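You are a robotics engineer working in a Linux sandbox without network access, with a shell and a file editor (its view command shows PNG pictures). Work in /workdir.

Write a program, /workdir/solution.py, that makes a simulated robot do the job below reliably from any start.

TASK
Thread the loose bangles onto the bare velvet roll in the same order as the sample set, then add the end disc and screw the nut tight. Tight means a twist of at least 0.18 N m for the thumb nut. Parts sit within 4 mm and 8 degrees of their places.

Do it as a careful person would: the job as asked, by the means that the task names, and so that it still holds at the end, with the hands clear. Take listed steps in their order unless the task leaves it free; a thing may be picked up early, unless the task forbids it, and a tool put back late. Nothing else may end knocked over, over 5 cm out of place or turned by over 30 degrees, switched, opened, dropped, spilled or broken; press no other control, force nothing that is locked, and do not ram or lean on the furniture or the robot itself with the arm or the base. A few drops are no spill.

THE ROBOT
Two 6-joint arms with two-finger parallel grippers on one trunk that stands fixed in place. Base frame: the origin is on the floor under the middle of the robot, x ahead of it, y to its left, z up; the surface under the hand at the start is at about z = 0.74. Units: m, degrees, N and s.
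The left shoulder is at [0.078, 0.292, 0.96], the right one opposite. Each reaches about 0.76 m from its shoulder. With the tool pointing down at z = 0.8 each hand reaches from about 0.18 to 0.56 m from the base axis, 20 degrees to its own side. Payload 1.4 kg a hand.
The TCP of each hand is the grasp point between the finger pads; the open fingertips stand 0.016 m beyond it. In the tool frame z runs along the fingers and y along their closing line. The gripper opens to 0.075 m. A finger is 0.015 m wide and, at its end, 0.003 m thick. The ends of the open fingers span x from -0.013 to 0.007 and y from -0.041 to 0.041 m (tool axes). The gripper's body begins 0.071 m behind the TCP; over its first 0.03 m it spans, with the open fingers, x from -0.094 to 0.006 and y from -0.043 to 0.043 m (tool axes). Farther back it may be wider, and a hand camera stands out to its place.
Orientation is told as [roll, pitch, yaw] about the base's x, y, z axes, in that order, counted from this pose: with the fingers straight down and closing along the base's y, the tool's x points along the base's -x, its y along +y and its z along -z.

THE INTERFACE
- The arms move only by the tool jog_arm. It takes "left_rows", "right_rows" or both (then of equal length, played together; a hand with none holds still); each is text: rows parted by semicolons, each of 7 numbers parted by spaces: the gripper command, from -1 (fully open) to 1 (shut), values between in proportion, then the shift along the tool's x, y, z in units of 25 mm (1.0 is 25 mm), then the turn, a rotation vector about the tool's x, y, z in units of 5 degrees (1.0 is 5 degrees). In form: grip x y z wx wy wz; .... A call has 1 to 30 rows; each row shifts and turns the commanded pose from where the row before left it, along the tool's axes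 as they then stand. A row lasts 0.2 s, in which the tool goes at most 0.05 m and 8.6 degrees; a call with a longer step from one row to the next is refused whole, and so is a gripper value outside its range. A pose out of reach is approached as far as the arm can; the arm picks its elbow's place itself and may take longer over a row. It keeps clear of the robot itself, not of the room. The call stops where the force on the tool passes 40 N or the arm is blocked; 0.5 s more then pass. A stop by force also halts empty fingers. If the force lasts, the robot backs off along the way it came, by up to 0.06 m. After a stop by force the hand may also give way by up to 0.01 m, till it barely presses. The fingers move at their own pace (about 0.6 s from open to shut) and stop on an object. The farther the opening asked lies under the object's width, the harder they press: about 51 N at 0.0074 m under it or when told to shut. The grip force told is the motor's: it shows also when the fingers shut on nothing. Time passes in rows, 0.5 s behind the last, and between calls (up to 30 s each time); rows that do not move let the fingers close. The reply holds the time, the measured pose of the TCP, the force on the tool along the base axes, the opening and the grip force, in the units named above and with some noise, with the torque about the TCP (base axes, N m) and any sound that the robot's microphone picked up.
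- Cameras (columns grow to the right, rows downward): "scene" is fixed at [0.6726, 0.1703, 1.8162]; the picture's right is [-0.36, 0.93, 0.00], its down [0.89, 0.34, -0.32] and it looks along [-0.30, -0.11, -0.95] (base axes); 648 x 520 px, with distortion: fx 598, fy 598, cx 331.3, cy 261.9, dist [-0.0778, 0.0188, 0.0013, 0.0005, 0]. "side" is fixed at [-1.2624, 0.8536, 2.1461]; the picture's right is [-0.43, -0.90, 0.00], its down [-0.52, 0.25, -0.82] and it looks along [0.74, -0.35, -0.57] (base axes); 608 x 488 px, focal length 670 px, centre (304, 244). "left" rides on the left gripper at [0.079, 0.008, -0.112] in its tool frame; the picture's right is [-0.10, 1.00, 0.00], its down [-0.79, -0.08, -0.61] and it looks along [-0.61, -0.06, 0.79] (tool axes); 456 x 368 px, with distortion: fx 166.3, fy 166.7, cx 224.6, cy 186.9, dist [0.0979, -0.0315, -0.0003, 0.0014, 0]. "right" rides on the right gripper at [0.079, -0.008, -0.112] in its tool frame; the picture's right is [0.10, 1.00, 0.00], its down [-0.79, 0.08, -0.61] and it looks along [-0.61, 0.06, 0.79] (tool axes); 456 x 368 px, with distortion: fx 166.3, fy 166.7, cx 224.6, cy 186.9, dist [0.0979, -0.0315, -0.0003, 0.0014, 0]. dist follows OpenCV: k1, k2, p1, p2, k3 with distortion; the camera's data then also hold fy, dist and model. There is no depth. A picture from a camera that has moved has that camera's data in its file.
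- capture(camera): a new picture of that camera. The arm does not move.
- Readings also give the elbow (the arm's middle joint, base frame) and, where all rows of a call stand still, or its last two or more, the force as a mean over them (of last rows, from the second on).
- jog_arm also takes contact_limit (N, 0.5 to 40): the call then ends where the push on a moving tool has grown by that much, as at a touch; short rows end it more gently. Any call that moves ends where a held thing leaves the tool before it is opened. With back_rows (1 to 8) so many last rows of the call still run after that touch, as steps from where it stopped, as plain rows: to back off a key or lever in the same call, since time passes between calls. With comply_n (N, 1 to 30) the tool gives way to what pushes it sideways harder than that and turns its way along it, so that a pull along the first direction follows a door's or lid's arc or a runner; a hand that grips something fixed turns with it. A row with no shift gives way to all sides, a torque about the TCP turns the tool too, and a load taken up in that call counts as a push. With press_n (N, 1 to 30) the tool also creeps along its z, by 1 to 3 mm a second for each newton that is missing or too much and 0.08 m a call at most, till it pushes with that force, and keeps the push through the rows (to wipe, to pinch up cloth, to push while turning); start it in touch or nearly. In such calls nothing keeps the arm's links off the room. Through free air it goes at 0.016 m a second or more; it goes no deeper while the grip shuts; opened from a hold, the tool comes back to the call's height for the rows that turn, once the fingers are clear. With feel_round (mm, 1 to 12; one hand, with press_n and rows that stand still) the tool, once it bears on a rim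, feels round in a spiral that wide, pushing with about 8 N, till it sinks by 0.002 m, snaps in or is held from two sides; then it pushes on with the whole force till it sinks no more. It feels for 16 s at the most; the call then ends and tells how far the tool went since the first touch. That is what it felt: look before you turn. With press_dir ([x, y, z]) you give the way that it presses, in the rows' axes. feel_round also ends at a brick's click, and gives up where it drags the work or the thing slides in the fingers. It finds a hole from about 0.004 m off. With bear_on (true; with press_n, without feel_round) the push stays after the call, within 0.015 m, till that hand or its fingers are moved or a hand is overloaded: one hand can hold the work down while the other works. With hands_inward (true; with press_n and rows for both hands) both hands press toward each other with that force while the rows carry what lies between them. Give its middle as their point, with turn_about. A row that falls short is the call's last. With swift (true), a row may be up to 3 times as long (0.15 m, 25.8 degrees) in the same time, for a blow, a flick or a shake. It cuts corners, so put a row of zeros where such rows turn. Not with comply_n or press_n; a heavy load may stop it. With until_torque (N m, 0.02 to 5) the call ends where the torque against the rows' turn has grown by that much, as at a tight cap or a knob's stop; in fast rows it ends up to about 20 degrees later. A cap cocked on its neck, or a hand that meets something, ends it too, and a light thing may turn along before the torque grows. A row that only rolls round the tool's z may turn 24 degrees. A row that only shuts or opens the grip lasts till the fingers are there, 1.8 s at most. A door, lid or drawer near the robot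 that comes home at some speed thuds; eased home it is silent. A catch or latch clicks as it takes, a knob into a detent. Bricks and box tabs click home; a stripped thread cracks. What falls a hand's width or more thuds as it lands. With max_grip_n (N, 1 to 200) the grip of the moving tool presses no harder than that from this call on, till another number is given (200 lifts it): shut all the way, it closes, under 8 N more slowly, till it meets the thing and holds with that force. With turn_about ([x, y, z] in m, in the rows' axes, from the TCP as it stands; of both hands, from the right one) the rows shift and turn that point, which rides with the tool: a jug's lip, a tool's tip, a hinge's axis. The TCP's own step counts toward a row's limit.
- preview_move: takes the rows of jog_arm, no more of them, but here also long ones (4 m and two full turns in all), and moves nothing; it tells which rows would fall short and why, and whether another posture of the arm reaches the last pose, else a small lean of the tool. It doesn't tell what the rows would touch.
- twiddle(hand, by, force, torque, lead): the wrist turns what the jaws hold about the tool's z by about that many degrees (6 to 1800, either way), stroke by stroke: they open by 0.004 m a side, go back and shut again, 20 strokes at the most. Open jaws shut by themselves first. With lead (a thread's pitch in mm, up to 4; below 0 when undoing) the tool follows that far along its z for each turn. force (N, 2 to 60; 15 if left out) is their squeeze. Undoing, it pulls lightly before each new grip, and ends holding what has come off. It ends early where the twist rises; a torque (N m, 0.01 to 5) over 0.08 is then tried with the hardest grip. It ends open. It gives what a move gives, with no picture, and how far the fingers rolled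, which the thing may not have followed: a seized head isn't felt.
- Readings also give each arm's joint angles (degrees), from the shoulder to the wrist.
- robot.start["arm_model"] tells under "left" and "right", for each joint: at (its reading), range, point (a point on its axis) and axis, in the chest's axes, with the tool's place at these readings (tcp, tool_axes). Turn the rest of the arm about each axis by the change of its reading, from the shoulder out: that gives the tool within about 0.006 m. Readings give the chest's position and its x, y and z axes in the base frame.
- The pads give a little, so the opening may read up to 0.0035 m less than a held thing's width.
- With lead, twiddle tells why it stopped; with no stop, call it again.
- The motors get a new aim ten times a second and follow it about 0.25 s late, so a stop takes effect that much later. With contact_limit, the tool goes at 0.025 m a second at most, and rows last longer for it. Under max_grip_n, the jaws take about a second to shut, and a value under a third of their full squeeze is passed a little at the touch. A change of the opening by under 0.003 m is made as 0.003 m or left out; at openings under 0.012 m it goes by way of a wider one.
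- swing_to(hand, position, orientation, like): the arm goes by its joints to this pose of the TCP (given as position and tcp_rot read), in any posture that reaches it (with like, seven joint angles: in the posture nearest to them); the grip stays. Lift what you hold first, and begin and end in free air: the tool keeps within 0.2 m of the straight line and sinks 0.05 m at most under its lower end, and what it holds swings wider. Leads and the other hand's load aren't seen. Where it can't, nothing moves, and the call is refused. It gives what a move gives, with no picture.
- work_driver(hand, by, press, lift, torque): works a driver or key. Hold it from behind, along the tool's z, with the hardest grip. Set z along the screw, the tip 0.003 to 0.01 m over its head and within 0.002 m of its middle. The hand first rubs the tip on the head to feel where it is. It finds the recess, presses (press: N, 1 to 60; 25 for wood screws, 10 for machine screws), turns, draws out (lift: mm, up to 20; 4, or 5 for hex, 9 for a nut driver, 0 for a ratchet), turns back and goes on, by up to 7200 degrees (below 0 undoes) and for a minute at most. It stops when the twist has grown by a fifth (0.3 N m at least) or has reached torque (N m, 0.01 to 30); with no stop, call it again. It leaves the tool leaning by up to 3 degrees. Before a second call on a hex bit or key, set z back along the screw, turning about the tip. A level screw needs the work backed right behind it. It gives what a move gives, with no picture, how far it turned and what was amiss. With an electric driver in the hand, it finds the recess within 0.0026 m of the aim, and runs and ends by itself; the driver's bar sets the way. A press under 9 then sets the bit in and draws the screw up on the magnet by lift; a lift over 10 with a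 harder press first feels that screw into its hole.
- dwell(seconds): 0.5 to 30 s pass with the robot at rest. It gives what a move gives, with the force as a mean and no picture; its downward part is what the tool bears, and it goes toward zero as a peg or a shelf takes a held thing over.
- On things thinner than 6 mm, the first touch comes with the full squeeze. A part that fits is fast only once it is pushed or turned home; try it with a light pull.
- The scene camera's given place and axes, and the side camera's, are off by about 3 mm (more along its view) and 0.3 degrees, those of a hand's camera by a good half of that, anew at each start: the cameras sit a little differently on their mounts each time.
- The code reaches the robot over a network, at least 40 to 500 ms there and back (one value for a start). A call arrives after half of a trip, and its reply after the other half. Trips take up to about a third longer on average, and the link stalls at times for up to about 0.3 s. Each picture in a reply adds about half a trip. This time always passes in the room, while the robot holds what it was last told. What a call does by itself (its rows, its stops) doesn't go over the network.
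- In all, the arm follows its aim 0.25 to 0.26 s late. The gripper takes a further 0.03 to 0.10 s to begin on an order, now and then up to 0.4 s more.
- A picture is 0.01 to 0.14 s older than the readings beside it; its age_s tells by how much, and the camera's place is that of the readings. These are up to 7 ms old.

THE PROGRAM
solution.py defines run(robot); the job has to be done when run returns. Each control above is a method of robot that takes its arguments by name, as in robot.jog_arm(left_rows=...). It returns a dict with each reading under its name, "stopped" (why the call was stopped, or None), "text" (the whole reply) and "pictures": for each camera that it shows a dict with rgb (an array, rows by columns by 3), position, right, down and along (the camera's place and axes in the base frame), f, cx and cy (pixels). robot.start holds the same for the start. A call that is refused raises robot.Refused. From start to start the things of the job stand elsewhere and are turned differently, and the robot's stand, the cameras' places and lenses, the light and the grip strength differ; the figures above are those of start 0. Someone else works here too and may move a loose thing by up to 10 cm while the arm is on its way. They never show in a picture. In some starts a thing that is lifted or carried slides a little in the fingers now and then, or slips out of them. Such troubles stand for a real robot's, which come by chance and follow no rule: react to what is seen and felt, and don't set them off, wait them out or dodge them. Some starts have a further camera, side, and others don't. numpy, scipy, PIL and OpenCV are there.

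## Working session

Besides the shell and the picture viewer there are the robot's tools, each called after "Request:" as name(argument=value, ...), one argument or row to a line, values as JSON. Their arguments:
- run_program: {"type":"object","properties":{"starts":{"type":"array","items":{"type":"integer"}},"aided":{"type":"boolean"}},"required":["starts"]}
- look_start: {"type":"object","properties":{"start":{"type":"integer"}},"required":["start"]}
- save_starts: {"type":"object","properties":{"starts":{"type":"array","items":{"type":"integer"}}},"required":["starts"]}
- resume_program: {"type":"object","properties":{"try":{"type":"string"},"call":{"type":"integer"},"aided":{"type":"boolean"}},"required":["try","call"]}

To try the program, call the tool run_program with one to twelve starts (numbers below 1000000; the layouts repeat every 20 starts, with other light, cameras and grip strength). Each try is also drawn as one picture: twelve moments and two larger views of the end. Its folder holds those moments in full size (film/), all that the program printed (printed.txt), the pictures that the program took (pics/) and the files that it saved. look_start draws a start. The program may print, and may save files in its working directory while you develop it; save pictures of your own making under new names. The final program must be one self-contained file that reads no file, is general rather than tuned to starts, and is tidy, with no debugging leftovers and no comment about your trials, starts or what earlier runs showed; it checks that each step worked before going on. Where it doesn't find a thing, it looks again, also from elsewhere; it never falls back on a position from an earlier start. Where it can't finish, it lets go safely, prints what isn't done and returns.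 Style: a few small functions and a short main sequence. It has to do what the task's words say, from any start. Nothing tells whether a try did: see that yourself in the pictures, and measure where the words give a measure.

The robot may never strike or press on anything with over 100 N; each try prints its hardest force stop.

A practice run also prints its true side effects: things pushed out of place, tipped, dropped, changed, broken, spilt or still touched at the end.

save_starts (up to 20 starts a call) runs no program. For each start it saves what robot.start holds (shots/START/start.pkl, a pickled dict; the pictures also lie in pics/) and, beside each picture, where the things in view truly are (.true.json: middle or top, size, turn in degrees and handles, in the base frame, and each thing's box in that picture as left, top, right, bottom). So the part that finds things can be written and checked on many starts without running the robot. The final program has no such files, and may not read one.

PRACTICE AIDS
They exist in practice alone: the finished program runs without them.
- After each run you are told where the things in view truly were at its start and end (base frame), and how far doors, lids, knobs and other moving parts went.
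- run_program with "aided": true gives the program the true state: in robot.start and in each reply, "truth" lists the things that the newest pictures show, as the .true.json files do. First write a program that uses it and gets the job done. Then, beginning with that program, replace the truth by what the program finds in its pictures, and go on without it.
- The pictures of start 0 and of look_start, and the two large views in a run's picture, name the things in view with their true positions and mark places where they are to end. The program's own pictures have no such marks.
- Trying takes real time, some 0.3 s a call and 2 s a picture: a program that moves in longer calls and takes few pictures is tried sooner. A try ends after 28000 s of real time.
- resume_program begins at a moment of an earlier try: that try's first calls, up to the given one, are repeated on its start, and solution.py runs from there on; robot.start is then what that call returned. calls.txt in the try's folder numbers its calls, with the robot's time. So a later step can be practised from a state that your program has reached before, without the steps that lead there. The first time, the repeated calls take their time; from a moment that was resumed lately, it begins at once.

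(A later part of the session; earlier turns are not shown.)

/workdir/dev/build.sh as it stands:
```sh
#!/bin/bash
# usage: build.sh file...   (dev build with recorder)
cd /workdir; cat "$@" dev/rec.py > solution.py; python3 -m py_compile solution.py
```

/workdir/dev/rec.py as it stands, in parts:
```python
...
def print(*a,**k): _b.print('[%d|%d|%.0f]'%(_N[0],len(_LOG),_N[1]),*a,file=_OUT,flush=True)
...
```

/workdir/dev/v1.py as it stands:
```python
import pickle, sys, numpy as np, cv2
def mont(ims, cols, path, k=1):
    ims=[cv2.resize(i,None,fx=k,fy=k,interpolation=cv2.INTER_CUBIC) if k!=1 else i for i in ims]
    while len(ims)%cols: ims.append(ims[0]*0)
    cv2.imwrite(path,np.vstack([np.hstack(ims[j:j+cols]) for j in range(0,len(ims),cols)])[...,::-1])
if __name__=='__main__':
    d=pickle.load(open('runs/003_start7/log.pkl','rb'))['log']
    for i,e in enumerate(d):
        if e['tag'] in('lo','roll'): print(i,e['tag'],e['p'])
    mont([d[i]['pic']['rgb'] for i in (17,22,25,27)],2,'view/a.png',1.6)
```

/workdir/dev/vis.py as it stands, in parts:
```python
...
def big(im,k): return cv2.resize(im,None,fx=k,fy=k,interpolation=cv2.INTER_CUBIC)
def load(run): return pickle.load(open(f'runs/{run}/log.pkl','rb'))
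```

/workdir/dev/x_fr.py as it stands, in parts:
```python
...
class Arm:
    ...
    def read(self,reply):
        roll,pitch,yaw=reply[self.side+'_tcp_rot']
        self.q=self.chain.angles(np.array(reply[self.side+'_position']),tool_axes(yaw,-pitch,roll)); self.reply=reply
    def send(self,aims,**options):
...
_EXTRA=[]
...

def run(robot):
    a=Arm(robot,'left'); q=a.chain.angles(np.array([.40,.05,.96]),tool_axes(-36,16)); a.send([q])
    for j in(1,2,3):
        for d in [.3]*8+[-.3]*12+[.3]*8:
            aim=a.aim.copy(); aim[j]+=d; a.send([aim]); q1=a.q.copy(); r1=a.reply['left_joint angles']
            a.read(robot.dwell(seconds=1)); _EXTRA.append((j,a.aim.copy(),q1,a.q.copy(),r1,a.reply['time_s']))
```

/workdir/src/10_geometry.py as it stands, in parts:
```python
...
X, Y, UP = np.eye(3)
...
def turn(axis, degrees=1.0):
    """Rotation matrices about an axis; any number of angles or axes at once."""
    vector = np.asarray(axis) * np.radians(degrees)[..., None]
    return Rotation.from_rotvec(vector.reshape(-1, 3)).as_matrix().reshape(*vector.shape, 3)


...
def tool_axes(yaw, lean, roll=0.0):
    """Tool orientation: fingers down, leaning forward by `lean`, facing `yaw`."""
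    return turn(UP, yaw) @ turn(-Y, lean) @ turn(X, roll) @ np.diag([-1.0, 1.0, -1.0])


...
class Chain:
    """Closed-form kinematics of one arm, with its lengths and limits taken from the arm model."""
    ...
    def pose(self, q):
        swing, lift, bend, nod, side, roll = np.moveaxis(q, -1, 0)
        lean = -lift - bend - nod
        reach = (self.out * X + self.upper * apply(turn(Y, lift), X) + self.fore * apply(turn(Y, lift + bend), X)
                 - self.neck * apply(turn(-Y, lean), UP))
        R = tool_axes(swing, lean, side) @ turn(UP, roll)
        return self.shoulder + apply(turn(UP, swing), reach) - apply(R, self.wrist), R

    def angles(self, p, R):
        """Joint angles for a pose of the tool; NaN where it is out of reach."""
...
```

```bash
cd /workdir; python3 - <<'EOF'
import pickle,numpy as np,glob
np.set_printoptions(precision=2,suppress=True,linewidth=220)
E=pickle.load(open('runs/015_start106/log.pkl','rb'))['extra']; a0=E[0][1]
for j,aim,q1,q2,r,t in E: print(j,'%.1f'%(aim-a0)[j],'q',(q1-a0)[1:4],'later',(q2-q1)[1:4],r[1],r[3],r[4])
EOF
```

```text
1 0.0 q [-0.89  0.78  0.01] later [ 0.07  0.14 -0.11] 27.9 73.6 62.7
1 0.3 q [-0.54  0.79 -0.14] later [ 0.04 -0.1   0.06] 28.4 73.4 62.7
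1 0.6 q [-0.48  0.67 -0.09] later [ 0.01 -0.02  0.01] 28.4 73.4 62.7
1 0.9 q [-0.04  0.5   0.04] later [-0.    0.02 -0.02] 28.8 73.2 62.8
1 1.2 q [ 0.4   0.55 -0.05] later [0. 0. 0.] 29.3 73.2 62.8
1 1.5 q [ 0.77  0.49 -0.06] later [ 0.02  0.04 -0.06] 29.6 73.1 62.7
1 1.8 q [ 0.94  0.38 -0.13] later [ 0.15 -0.05  0.  ] 29.7 73.1 62.6
1 2.1 q [ 1.11  0.42 -0.23] later [-0.02  0.05 -0.03] 29.9 73.1 62.6
1 1.8 q [ 1.27  0.41 -0.08] later [ 0.02 -0.03  0.01] 30.2 73.0 62.8
1 1.5 q [1.37 0.12 0.11] later [ 0.02 -0.03  0.01] 30.2 72.8 62.9
1 1.2 q [ 1.42 -0.    0.18] later [-0.11  0.17 -0.16] 30.2 72.8 62.9
1 0.9 q [ 1.34 -0.07  0.32] later [ 0.02 -0.05  0.03] 30.2 72.6 63.1
1 0.6 q [ 1.34 -0.24  0.4 ] later [ 0.04 -0.05  0.  ] 30.1 72.5 63.1
1 0.3 q [ 1.21 -0.04  0.03] later [ 0.02 -0.05  0.03] 30.1 72.5 62.9
1 0.0 q [ 1.04 -0.13  0.09] later [0. 0. 0.] 29.9 72.5 62.9
1 -0.3 q [ 0.86 -0.16  0.1 ] later [ 0.   -0.05  0.05] 29.7 72.5 62.9
1 -0.6 q [ 0.47 -0.24  0.17] later [-0.    0.02 -0.02] 29.3 72.5 62.9
1 -0.9 q [ 0.31 -0.18  0.17] later [ 0.   -0.02  0.02] 29.1 72.5 62.9
1 -1.2 q [-0.05 -0.15  0.2 ] later [ 0.11 -0.15  0.14] 28.8 72.5 63.0
1 -1.5 q [-0.6  -0.23 -0.06] later [-0.02  0.05 -0.03] 28.2 72.5 62.7
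1 -1.2 q [-0.64 -0.16 -0.1 ] later [-0.    0.02 -0.02] 28.2 72.5 62.7
1 -0.9 q [-0.67 -0.05 -0.08] later [ 0.02 -0.03  0.01] 28.2 72.5 62.8
1 -0.6 q [-0.6  -0.13 -0.07] later [-0.02  0.06 -0.03] 28.2 72.6 62.7
1 -0.3 q [-0.54 -0.18  0.12] later [ 0.02 -0.05  0.03] 28.3 72.5 62.9
1 0.0 q [-0.51 -0.15  0.06] later [-0.02  0.01  0.01] 28.3 72.6 62.9
1 0.3 q [-0.43 -0.22  0.15] later [0. 0. 0.] 28.4 72.6 62.9
1 0.6 q [ 0.19 -0.09 -0.  ] later [ 0.02 -0.03  0.01] 29.0 72.6 62.8
1 0.9 q [ 0.31 -0.17  0.06] later [-0.01 -0.01  0.02] 29.1 72.6 62.8
2 0.3 q [ 0.42 -0.02  0.1 ] later [0. 0. 0.] 29.3 72.6 62.9
2 0.6 q [ 0.42  0.29 -0.  ] later [ 0.01  0.13 -0.04] 29.2 73.1 62.7
2 0.9 q [ 0.43  0.93 -0.25] later [ 0.01 -0.01  0.  ] 29.3 73.6 62.5
2 1.2 q [ 0.51  1.36 -0.37] later [-0.02  0.03 -0.01] 29.3 74.1 62.4
2 1.5 q [ 0.46  1.45 -0.42] later [-0.01  0.04 -0.03] 29.3 74.1 62.4
2 1.8 q [ 0.39  1.63 -0.31] later [ 0.11 -0.14  0.14] 29.3 74.2 62.5
2 2.1 q [0.46 1.56 0.18] later [-0.01  0.08 -0.07] 29.3 74.2 63.0
2 2.4 q [0.45 2.14 0.01] later [-0.03  0.07 -0.04] 29.3 74.8 62.8
2 2.1 q [0.53 2.08 0.09] later [-0.09  0.12 -0.13] 29.4 74.7 62.9
2 1.8 q [ 0.46  2.14 -0.09] later [ 0.03 -0.07  0.04] 29.3 74.8 62.7
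2 1.5 q [0.48 2.05 0.07] later [ 0.01 -0.04  0.03] 29.4 74.7 62.9
2 1.2 q [ 0.62  1.59 -0.11] later [-0.    0.02 -0.02] 29.4 74.3 62.6
2 0.9 q [ 0.65  1.33 -0.08] later [ 0.03 -0.1   0.06] 29.5 74.0 62.8
2 0.6 q [0.71 0.62 0.08] later [ 0.01 -0.02  0.01] 29.5 73.4 62.8
2 0.3 q [0.68 0.57 0.05] later [ 0.02 -0.05  0.03] 29.5 73.2 62.9
2 0.0 q [ 0.73 -0.09  0.15] later [ 0.01 -0.03  0.03] 29.6 72.5 63.0
2 -0.3 q [ 0.81 -0.33  0.22] later [ 0.02 -0.06  0.03] 29.6 72.3 63.1
2 -0.6 q [ 0.85 -0.7   0.45] later [ 0.   -0.02  0.02] 29.6 72.1 63.1
2 -0.9 q [ 0.88 -0.73  0.25] later [ 0.01 -0.02  0.01] 29.6 72.1 62.9
2 -1.2 q [ 0.81 -0.98  0.17] later [ 0.08 -0.32  0.14] 29.7 71.7 63.0
2 -0.9 q [ 0.79 -1.1   0.12] later [ 0.02 -0.02  0.01] 29.7 71.5 63.0
2 -0.6 q [ 0.8  -0.74  0.24] later [ 0.    0.04 -0.04] 29.6 71.9 63.0
2 -0.3 q [ 0.79 -0.36 -0.13] later [ 0.07 -0.09  0.12] 29.6 72.3 62.7
2 0.0 q [ 0.86 -0.42 -0.04] later [-0.02  0.03 -0.01] 29.7 72.3 62.7
2 0.3 q [ 0.78 -0.28 -0.1 ] later [ 0.07 -0.05  0.08] 29.6 72.4 62.7
2 0.6 q [ 0.77  0.54 -0.11] later [-0.   -0.02  0.02] 29.7 73.1 62.7
2 0.9 q [ 0.76  0.59 -0.05] later [0. 0. 0.] 29.7 73.2 62.8
2 1.2 q [ 0.79  0.96 -0.15] later [ 0.11 -0.15  0.14] 29.6 73.6 62.7
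3 0.3 q [0.89 0.88 0.13] later [-0.02  0.03 -0.01] 29.7 73.6 62.9
3 0.6 q [0.8  1.01 0.09] later [ 0.07 -0.09  0.12] 29.7 73.6 62.9
3 0.9 q [0.93 0.91 0.65] later [-0.   -0.02  0.02] 29.7 73.7 63.3
3 1.2 q [0.82 1.11 0.57] later [-0.02  0.05 -0.03] 29.7 73.8 63.4
3 1.5 q [0.84 1.1  1.16] later [-0.01  0.03 -0.03] 29.7 73.8 63.9
3 1.8 q [0.83 1.11 1.36] later [-0.    0.02 -0.02] 29.6 73.8 64.1
3 2.1 q [0.8  1.2  1.51] later [-0.01  0.05 -0.03] 29.6 73.8 64.3
3 2.4 q [0.84 1.12 2.04] later [ 0.02 -0.   -0.01] 29.7 73.8 64.8
3 2.1 q [0.85 1.14 2.  ] later [ 0.02 -0.05  0.03] 29.7 73.8 64.8
3 1.8 q [0.82 1.18 1.91] later [0. 0. 0.] 29.7 73.8 64.7
3 1.5 q [0.84 1.15 1.92] later [ 0.01 -0.02  0.01] 29.7 73.8 64.7
3 1.2 q [0.79 1.26 1.15] later [-0.01 -0.    0.02] 29.7 73.8 64.1
3 0.9 q [0.9  1.11 1.29] later [ 0.01 -0.05  0.03] 29.7 73.8 64.1
3 0.6 q [0.83 1.29 0.48] later [-0.01 -0.01  0.02] 29.7 73.9 63.3
3 0.3 q [0.95 1.11 0.64] later [-0.11  0.14 -0.14] 29.7 73.9 63.3
3 0.0 q [ 0.9   1.18 -0.07] later [-0.01 -0.    0.02] 29.7 73.9 62.7
3 -0.3 q [ 0.88  1.22 -0.1 ] later [ 0.   -0.02  0.02] 29.7 73.9 62.7
3 -0.6 q [ 0.85  1.24 -0.39] later [ 0.   -0.02  0.02] 29.7 73.9 62.4
3 -0.9 q [ 0.86  1.21 -0.87] later [-0.04  0.08 -0.04] 29.7 73.9 61.9
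3 -1.2 q [ 0.85  1.27 -0.92] later [ 0.01 -0.05  0.03] 29.7 73.9 61.9
3 -0.9 q [ 0.88  1.22 -0.91] later [-0.01 -0.01  0.02] 29.7 73.9 61.9
3 -0.6 q [ 0.86  1.23 -0.9 ] later [-0.02  0.05 -0.03] 29.7 73.9 61.9
3 -0.3 q [ 0.96  1.05 -0.21] later [ 0.01  0.   -0.02] 29.7 73.9 62.4
3 0.0 q [ 0.85  1.22 -0.37] later [ 0.11 -0.17  0.16] 29.7 73.9 62.4
3 0.3 q [0.88 1.23 0.08] later [0. 0. 0.] 29.7 73.9 62.9
3 0.6 q [0.84 1.29 0.06] later [-0.04  0.08 -0.04] 29.7 74.0 62.9
3 0.9 q [0.81 1.29 0.4 ] later [ 0.08 -0.08  0.1 ] 29.7 74.0 63.2
3 1.2 q [0.85 1.3  0.65] later [0. 0. 0.] 29.7 74.0 63.4
```

```bash
cd /workdir; python3 - <<'EOF'
s=open('dev/x_collect.py').read()
s=s[:s.index('def run(robot)')]+'''
def run(robot):
    a=Arm(robot,'left'); q=a.chain.angles(np.array([.40,.05,.96]),tool_axes(-36,16)); a.send([q])
    def log(j): _EXTRA.append((j,a.aim.copy(),a.q.copy(),np.array(a.reply['left_joint angles'])[[0,1,3,4,5,6]]))
    for k in range(8): a.send([a.aim]); log(9)
    for j in(0,2,3):
        for d in ([.1]*24+[-.1]*24)*(2 if j==3 else 1):
            aim=a.aim.copy(); aim[j]+=d; a.send([aim]); log(j)
    p,R=a.chain.pose(a.aim)
    for z in list(range(0,-30,-1))+list(range(-30,0)): a.send([a.chain.angles(p+UP*z/1000,R)]); log(8)
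'''
open('dev/x_fr.py','w').write(s)
EOF
bash dev/build.sh src/10_geometry.py dev/x_fr.py
```

```text
(no output)
```

Request:
run_program(
  starts=[106],
  aided=true,
)

```text
start 106: the program ran to its end; ended at 218 s after 261 calls; force stops 0; side effects: none; picture: runs/016_start106/film.png
truly, at the start (base frame, m): bare bangle roll middle [0.381, -0.059, 0.841], turned -135.0 degrees; gold chain bangle middle [0.264, -0.206, 0.756], turned -91.0 degrees; teal silk bangle middle [0.365, 0.368, 0.746], turned -130.0 degrees; pearl bangle middle [0.386, -0.385, 0.751], turned -121.0 degrees; blue silk bangle middle [0.219, 0.053, 0.757], turned 163.0 degrees; green silk bangle middle [0.343, -0.219, 0.756], turned -89.0 degrees; broad ruby bangle middle [0.498, 0.152, 0.76], turned 44.0 degrees; green silk bangle middle [0.323, 0.261, 0.756], turned -135.0 degrees; blue silk bangle middle [0.205, -0.079, 0.757], turned -81.0 degrees; pearl bangle middle [0.326, 0.127, 0.756], turned 159.0 degrees; teal silk bangle middle [0.244, -0.315, 0.757], turned -89.0 degrees; gold chain bangle middle [0.236, 0.19, 0.756], turned -89.0 degrees; end disc middle [0.438, 0.278, 0.756], turned 12.0 degrees; thumb nut middle [0.24, -0.015, 0.761], turned -89.0 degrees; sample bangle set middle [0.442, -0.227, 0.847], turned -89.0 degrees; bangle set board middle [0.34, -0.014, 0.745], turned -89.0 degrees
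truly, at the end (base frame, m): bare bangle roll middle [0.381, -0.059, 0.841], turned -135.0 degrees; gold chain bangle middle [0.264, -0.206, 0.756], turned -91.0 degrees; teal silk bangle middle [0.365, 0.368, 0.746], turned -130.0 degrees; pearl bangle middle [0.386, -0.385, 0.751], turned -121.0 degrees; blue silk bangle middle [0.219, 0.053, 0.757], turned 163.0 degrees; green silk bangle middle [0.343, -0.219, 0.756], turned -89.0 degrees; broad ruby bangle middle [0.498, 0.152, 0.76], turned 44.0 degrees; green silk bangle middle [0.323, 0.261, 0.756], turned -135.0 degrees; blue silk bangle middle [0.205, -0.079, 0.757], turned -81.0 degrees; pearl bangle middle [0.326, 0.127, 0.756], turned 159.0 degrees; teal silk bangle middle [0.244, -0.315, 0.757], turned -89.0 degrees; gold chain bangle middle [0.236, 0.19, 0.756], turned -89.0 degrees; end disc middle [0.438, 0.278, 0.756], turned 12.0 degrees; thumb nut middle [0.24, -0.015, 0.761], turned -89.0 degrees; bangle set board middle [0.34, -0.014, 0.745], turned -89.0 degrees; sample bangle set middle [0.442, -0.227, 0.847], turned -89.0 degrees
```

```bash
cd /workdir; python3 - <<'EOF'
import pickle,numpy as np,glob
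exec(open('src/10_geometry.py').read())
np.set_printoptions(precision=2,suppress=True,linewidth=250)
D=pickle.load(open('runs/016_start106/log.pkl','rb')); E=D['extra']; ch=Chain(D['start']['arm_model']['left'],np.array(D['start']['chest position']))
J=np.array([e[0] for e in E]); A,Q,Rr=(np.array([e[k] for e in E]) for k in(1,2,3))
print(Rr[J==9])
ims=[]
for j in(0,2,3):
    im=np.full((400,400,3),255,np.uint8); a=A[J==j,j]; q=Q[J==j,j]; a0=a.min()-.3
    cv2.line(im,(0,400),(400,0),(200,200,200))
    P=np.int32(np.column_stack([(a-a0)*130,400-(q-a0)*130]))
    for i in range(len(P)-1): cv2.line(im,tuple(map(int,P[i])),tuple(map(int,P[i+1])),[(255,0,0),(0,0,255),(255,200,0),(0,200,255)][i//24],1,cv2.LINE_AA)
    ims.append(im)
im=np.full((400,400,3),255,np.uint8); pa=ch.pose(A[J==8])[0]; pq=ch.pose(Q[J==8])[0]; e=(pq-pa)@turn(UP,-36)*1000
for k,c in enumerate([(0,0,255),(0,160,0),(255,0,0)]): cv2.polylines(im,[np.int32(np.column_stack([np.arange(60)*6.6,200-e[:,k]*30]))],False,c,1,cv2.LINE_AA)
for y in range(20,400,30): cv2.line(im,(0,y),(400,y),(230,230,230))
cv2.imwrite('view/a.png',np.hstack(ims+[im]))
EOF
```

```text
[[36.2 27.7 73.6 63.1 89.9  0.6]
 [36.2 27.7 73.6 63.1 89.9  0.6]
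 [36.2 27.7 73.6 63.1 89.9  0.6]
 [36.2 27.7 73.6 63.1 89.9  0.6]
 [36.2 27.8 73.6 63.1 89.9  0.6]
 [36.2 27.8 73.5 63.1 89.9  0.6]
 [36.2 27.8 73.5 63.1 89.9  0.6]
 [36.2 27.8 73.5 63.1 89.9  0.6]]
```

View /workdir/view/a.png

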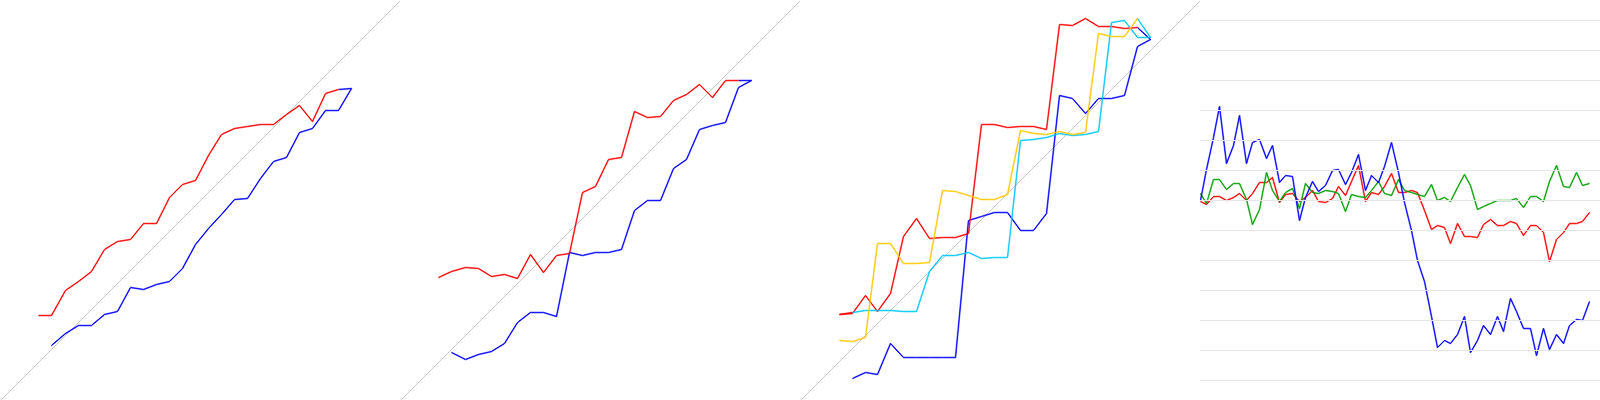

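```bash
cd /workdir; python3 - <<'EOF'
import pickle,numpy as np,glob
exec(open('src/10_geometry.py').read())
np.set_printoptions(precision=2,suppress=True,linewidth=250)
D=pickle.load(open('runs/016_start106/log.pkl','rb')); E=D['extra']; ch=Chain(D['start']['arm_model']['left'],np.array(D['start']['chest position']))
J=np.array([e[0] for e in E]); A,Q,Rr=(np.array([e[k] for e in E]) for k in(1,2,3))
e=(ch.pose(Q)[0]-ch.pose(A)[0])@turn(UP,-36)*1000
for i in list(np.flatnonzero(J==3)[:26])+list(np.flatnonzero(J==8)[8:30]): print(J[i],e[i],(Q-A)[i],Rr[i])
EOF
```

```text
3 [-1.53  0.31 -2.26] [ 0.08 -0.09  0.62 -0.23 -0.07 -0.12] [36.2 28.5 73.2 62.7 90.1  0.4]
3 [-1.12  0.66 -2.02] [ 0.13 -0.09  0.58 -0.29 -0.08 -0.07] [36.2 28.5 73.2 62.7 90.   0.4]
3 [-0.68  0.3  -2.08] [ 0.08 -0.09  0.59 -0.41 -0.07 -0.12] [36.3 28.5 73.1 62.8 90.1  0.4]
3 [-0.92  0.19 -2.04] [ 0.03 -0.04  0.5  -0.27  0.02 -0.07] [36.3 28.5 73.1 62.9 90.1  0.4]
3 [-0.44  0.11 -1.8 ] [ 0.01 -0.13  0.6  -0.47  0.02 -0.08] [36.3 28.5 73.1 62.9 90.1  0.4]
3 [-0.01  0.1  -1.76] [ 0.01 -0.13  0.6  -0.57  0.02 -0.08] [36.3 28.5 73.1 62.9 90.1  0.4]
3 [ 0.41  0.1  -1.73] [ 0.01 -0.13  0.6  -0.67  0.02 -0.08] [36.3 28.5 73.1 62.9 90.1  0.4]
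3 [ 0.84  0.1  -1.69] [ 0.01 -0.13  0.6  -0.77  0.02 -0.08] [36.3 28.5 73.1 62.9 90.1  0.4]
3 [ 1.26  0.1  -1.65] [ 0.01 -0.13  0.6  -0.87  0.02 -0.08] [36.3 28.5 73.1 62.9 90.1  0.4]
3 [-0.94  0.65 -0.52] [ 0.09 -0.03  0.15  0.08 -0.   -0.01] [36.2 28.5 72.8 63.9 90.1  0.4]
3 [-0.46  0.57 -0.39] [ 0.08 -0.01  0.1   0.01 -0.   -0.02] [36.2 28.5 72.8 63.9 90.1  0.4]
3 [ 0.    0.35 -0.25] [ 0.05 -0.    0.06 -0.06  0.01 -0.05] [36.3 28.5 72.8 63.9 90.1  0.4]
3 [ 0.43  0.34 -0.22] [ 0.05 -0.    0.06 -0.16  0.01 -0.05] [36.3 28.5 72.8 63.9 90.1  0.4]
3 [ 0.83  0.2  -0.09] [ 0.03 -0.12  0.22 -0.4   0.01 -0.07] [36.3 28.5 72.8 63.9 90.1  0.4]
3 [ 1.25  0.2  -0.06] [ 0.03 -0.12  0.22 -0.5   0.01 -0.07] [36.3 28.5 72.8 63.9 90.1  0.4]
3 [ 1.68  0.2  -0.13] [ 0.03 -0.01  0.07 -0.46  0.01 -0.07] [36.3 28.5 72.8 63.9 90.1  0.4]
3 [-0.42  0.09  1.  ] [ 0.02  0.01 -0.26  0.34  0.01 -0.08] [36.3 28.5 72.5 64.8 90.1  0.4]
3 [0.01 0.09 0.93] [ 0.02  0.01 -0.23  0.22  0.01 -0.08] [36.3 28.5 72.5 64.8 90.1  0.4]
3 [0.44 0.59 1.16] [ 0.09 -0.09 -0.11  0.   -0.01 -0.02] [36.2 28.5 72.5 64.8 90.1  0.3]
3 [0.86 0.09 0.99] [ 0.02  0.01 -0.23  0.02  0.01 -0.08] [36.3 28.5 72.5 64.8 90.1  0.4]
3 [1.28 0.08 1.01] [ 0.02  0.01 -0.23 -0.08  0.01 -0.08] [36.3 28.5 72.5 64.8 90.1  0.4]
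3 [ 1.69 -0.06  1.14] [-0.    0.01 -0.25 -0.16  0.01 -0.1 ] [36.3 28.5 72.5 64.8 90.1  0.4]
3 [0.24 0.31 1.06] [ 0.05 -0.04 -0.18  0.12 -0.   -0.05] [36.3 28.5 72.5 65.2 90.1  0.4]
3 [0.72 0.22 1.29] [ 0.04 -0.02 -0.25  0.07  0.   -0.06] [36.3 28.5 72.5 65.2 90.1  0.4]
3 [-0.04  0.35  1.16] [ 0.05  0.   -0.27  0.27 -0.   -0.05] [36.3 28.5 72.4 65.3 90.1  0.4]
3 [-0.51  0.07  1.14] [ 0.02 -0.01 -0.25  0.36  0.01 -0.08] [36.3 28.5 72.5 65.3 90.1  0.4]
8 [ 0.23 -0.82  1.9 ] [-0.07  0.17 -0.7   0.63 -0.05 -0.17] [36.4 28.6 74.  61.5 90.   0.4]
8 [ 0.6  -0.31  2.  ] [-0.    0.15 -0.69  0.53 -0.07 -0.1 ] [36.3 28.6 74.2 61.1 90.   0.4]
8 [0.57 0.91 1.4 ] [ 0.16  0.14 -0.53  0.39 -0.09 -0.04] [36.2 28.6 74.6 60.8 90.   0.4]
8 [0.76 0.31 1.8 ] [ 0.08  0.19 -0.69  0.5  -0.07 -0.11] [36.3 28.6 74.7 60.7 90.   0.4]
8 [-0.08 -0.06  0.6 ] [ 0.03  0.08 -0.27  0.29 -0.08 -0.07] [36.3 28.6 75.1 60.4 90.   0.4]
8 [0.18 0.26 0.8 ] [ 0.07  0.15 -0.41  0.36 -0.07 -0.12] [36.3 28.6 75.3 60.2 90.   0.4]
8 [0.21 0.4  0.8 ] [ 0.09  0.15 -0.42  0.37 -0.07 -0.1 ] [36.2 28.6 75.5 59.9 90.   0.4]
8 [-0.04 -0.28 -0.7 ] [ 0.    0.2  -0.16  0.16 -0.07 -0.1 ] [36.3 28.6 76.2 59.4 90.   0.4]
8 [0.09 0.56 0.1 ] [ 0.11  0.12 -0.22  0.19 -0.08 -0.08] [36.2 28.6 76.2 59.3 90.   0.4]
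8 [0.32 0.24 0.6 ] [ 0.07  0.07 -0.25  0.17 -0.06 -0.12] [36.2 28.6 76.3 59.1 90.   0.4]
8 [-0.04  0.22  0.3 ] [ 0.07  0.09 -0.21  0.22 -0.06 -0.13] [36.3 28.6 76.6 58.9 90.   0.4]
8 [-0.1  0.3  0.5] [ 0.08  0.07 -0.24  0.26 -0.07 -0.12] [36.3 28.6 76.8 58.7 90.   0.4]
8 [0.04 0.28 1.  ] [ 0.08  0.1  -0.39  0.39 -0.07 -0.12] [36.3 28.6 76.9 58.6 90.   0.4]
8 [0.46 0.21 1.  ] [ 0.07  0.1  -0.38  0.28 -0.06 -0.13] [36.3 28.6 77.1 58.3 90.   0.4]
8 [ 0.15 -0.38  0.5 ] [-0.01  0.03 -0.16  0.13 -0.07 -0.11] [36.4 28.6 77.5 58.  90.   0.4]
8 [0.6  0.19 0.9 ] [ 0.06  0.14 -0.41  0.27 -0.06 -0.13] [36.3 28.6 77.6 57.8 90.   0.4]
8 [1.16 0.1  1.5 ] [ 0.05  0.16 -0.57  0.31 -0.06 -0.14] [36.3 28.6 77.7 57.6 90.   0.4]
8 [-0.06  0.08  0.3 ] [ 0.05 -0.02 -0.04  0.06 -0.09 -0.05] [36.3 28.6 78.2 57.3 90.   0.4]
8 [0.26 0.32 0.8 ] [ 0.08  0.05 -0.26  0.21 -0.07 -0.11] [36.3 28.6 78.2 57.1 90.   0.4]
8 [0.17 0.62 0.6 ] [ 0.12  0.03 -0.18  0.15 -0.08 -0.07] [36.2 28.6 78.5 56.9 90.   0.4]
8 [0.46 0.21 1.1 ] [ 0.07  0.09 -0.39  0.3  -0.06 -0.13] [36.2 28.6 78.7 56.6 90.   0.4]
8 [0.88 0.15 1.9 ] [ 0.06  0.08 -0.54  0.36 -0.06 -0.14] [36.3 28.6 78.7 56.5 90.   0.4]
```

```bash
cd /workdir
python3 - <<'EOF'
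import sys; sys.path.insert(0,'dev')
from vis import *
ims=[]
for s in (101,103,106,107,112,116,117,118):
    L=load(f'014_start{s}')['log']; E=[e for e in L if e['note'].get('tag')=='sample']
    ims+= [big(E[0]['pic']['rgb'][0:230,130:330],1.9)]
mont(ims,4,'view/a.png')
L=load('014_start116')['log']; mont([e['pic']['rgb'] for e in L if e['note'].get('tag')=='tour'],4,'view/b.png',.85)
EOF
```

```text
Traceback (most recent call last):
  File "<stdin>", line 6, in <module>
IndexError: list index out of range
```

View /workdir/view/a.png

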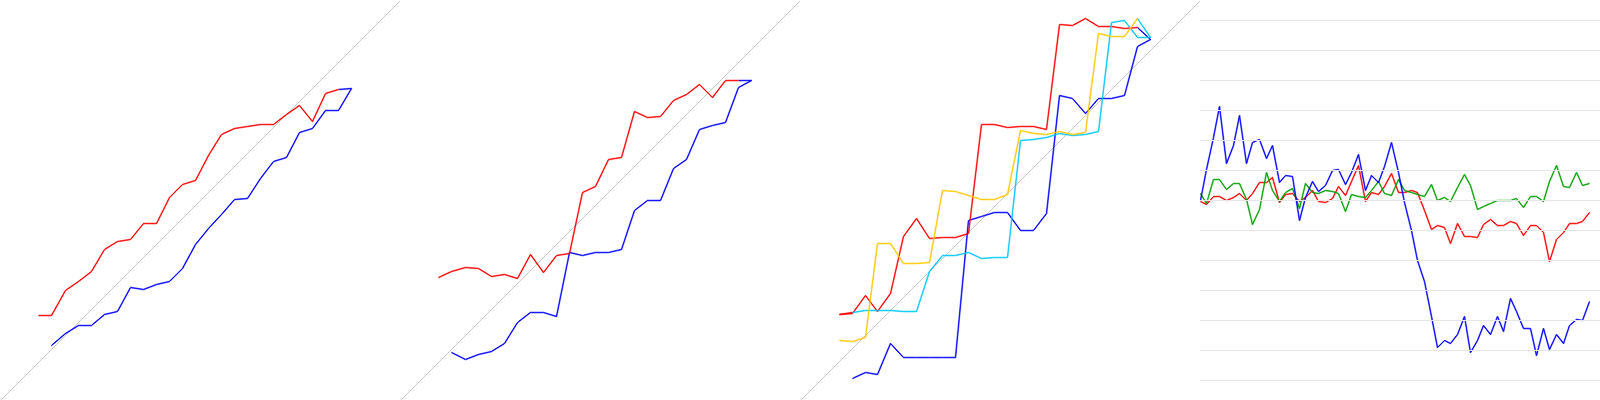

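View /workdir/view/b.png

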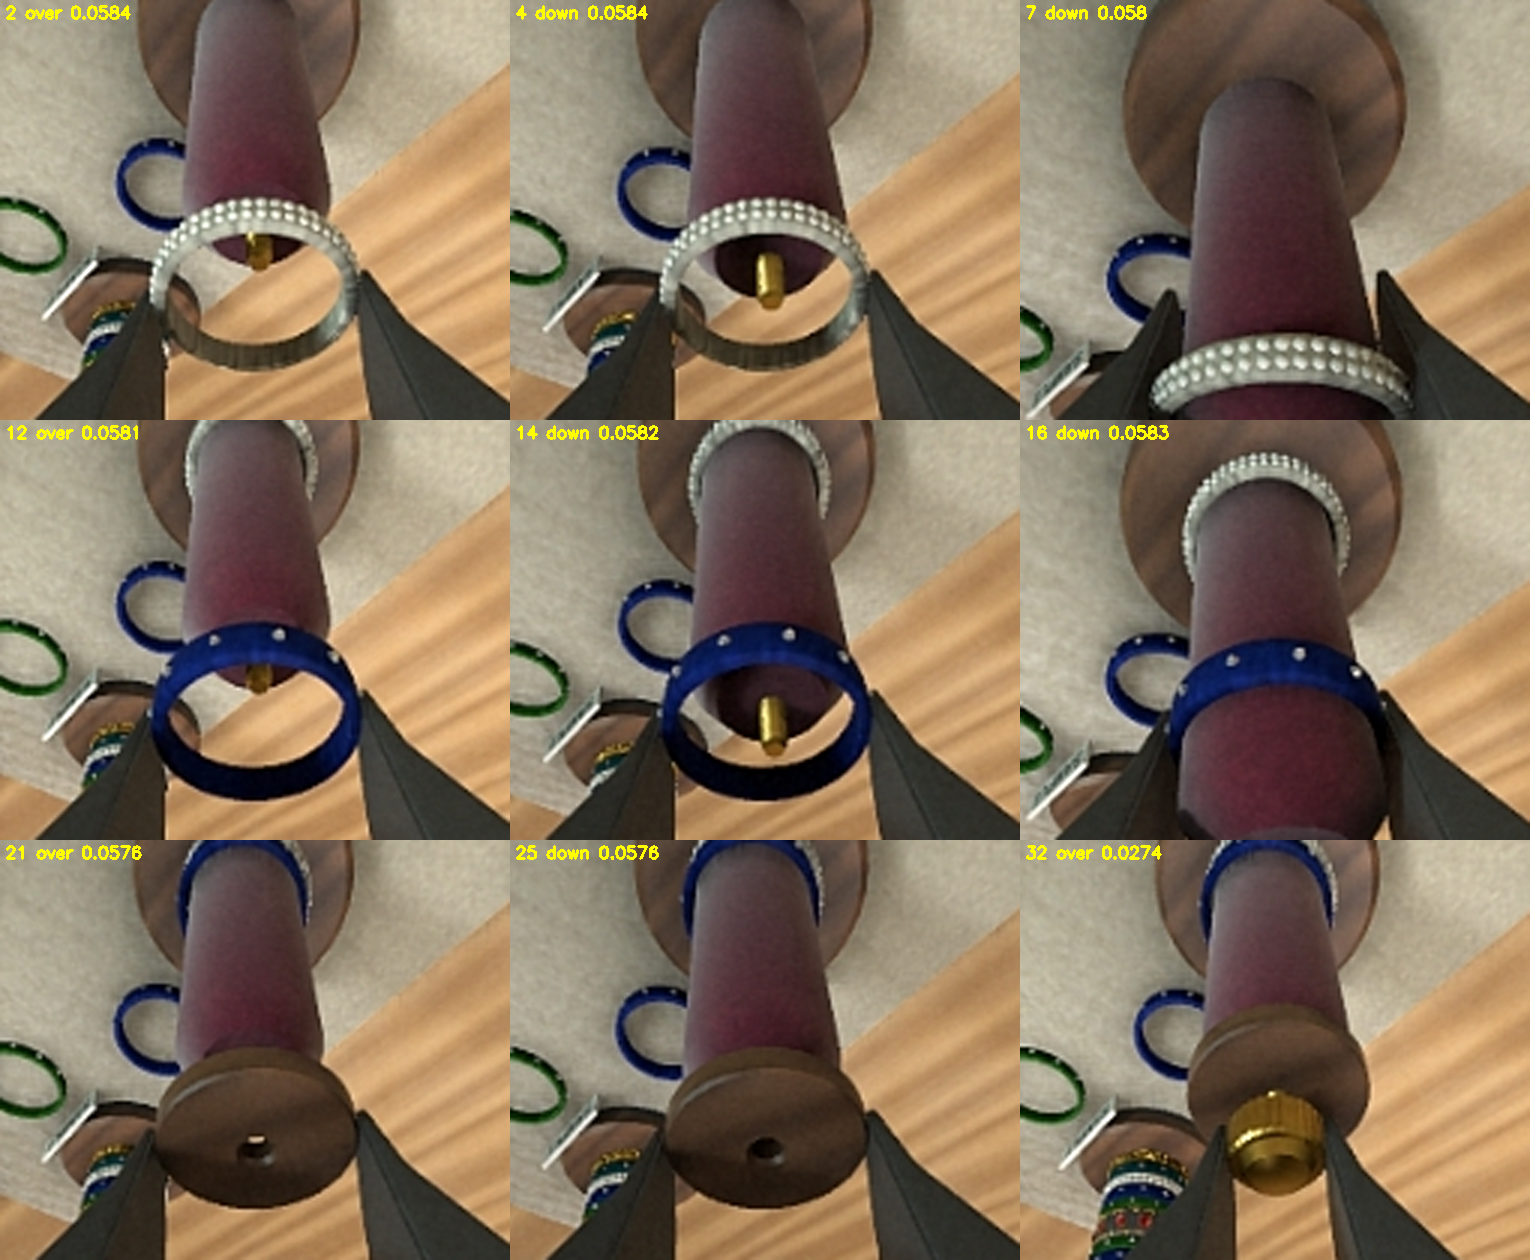

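```bash
cd /workdir; rm -f view/*.png; python3 - <<'EOF'
import sys; sys.path.insert(0,'dev')
from vis import *
ims=[]
for s in (101,103,106,107,112,116,117,118):
    L=load(f'014_start{s}')['log']; E=[e for e in L if e['note'].get('tag')=='sample']; print(s,len(E),len(L[0]['truth']))
    ims+= [big(e['pic']['rgb'][0:230,130:330],1.6) for e in E[:1]]
mont(ims,4,'view/a.png')
L=load('014_start116')['log']; mont([e['pic']['rgb'] for e in L if e['note'].get('tag')=='tour'],4,'view/b.png',.85)
EOF
```

```text
101 2 15
103 0 14
106 2 15
107 2 15
112 0 14
116 0 14
117 2 15
118 0 14
```

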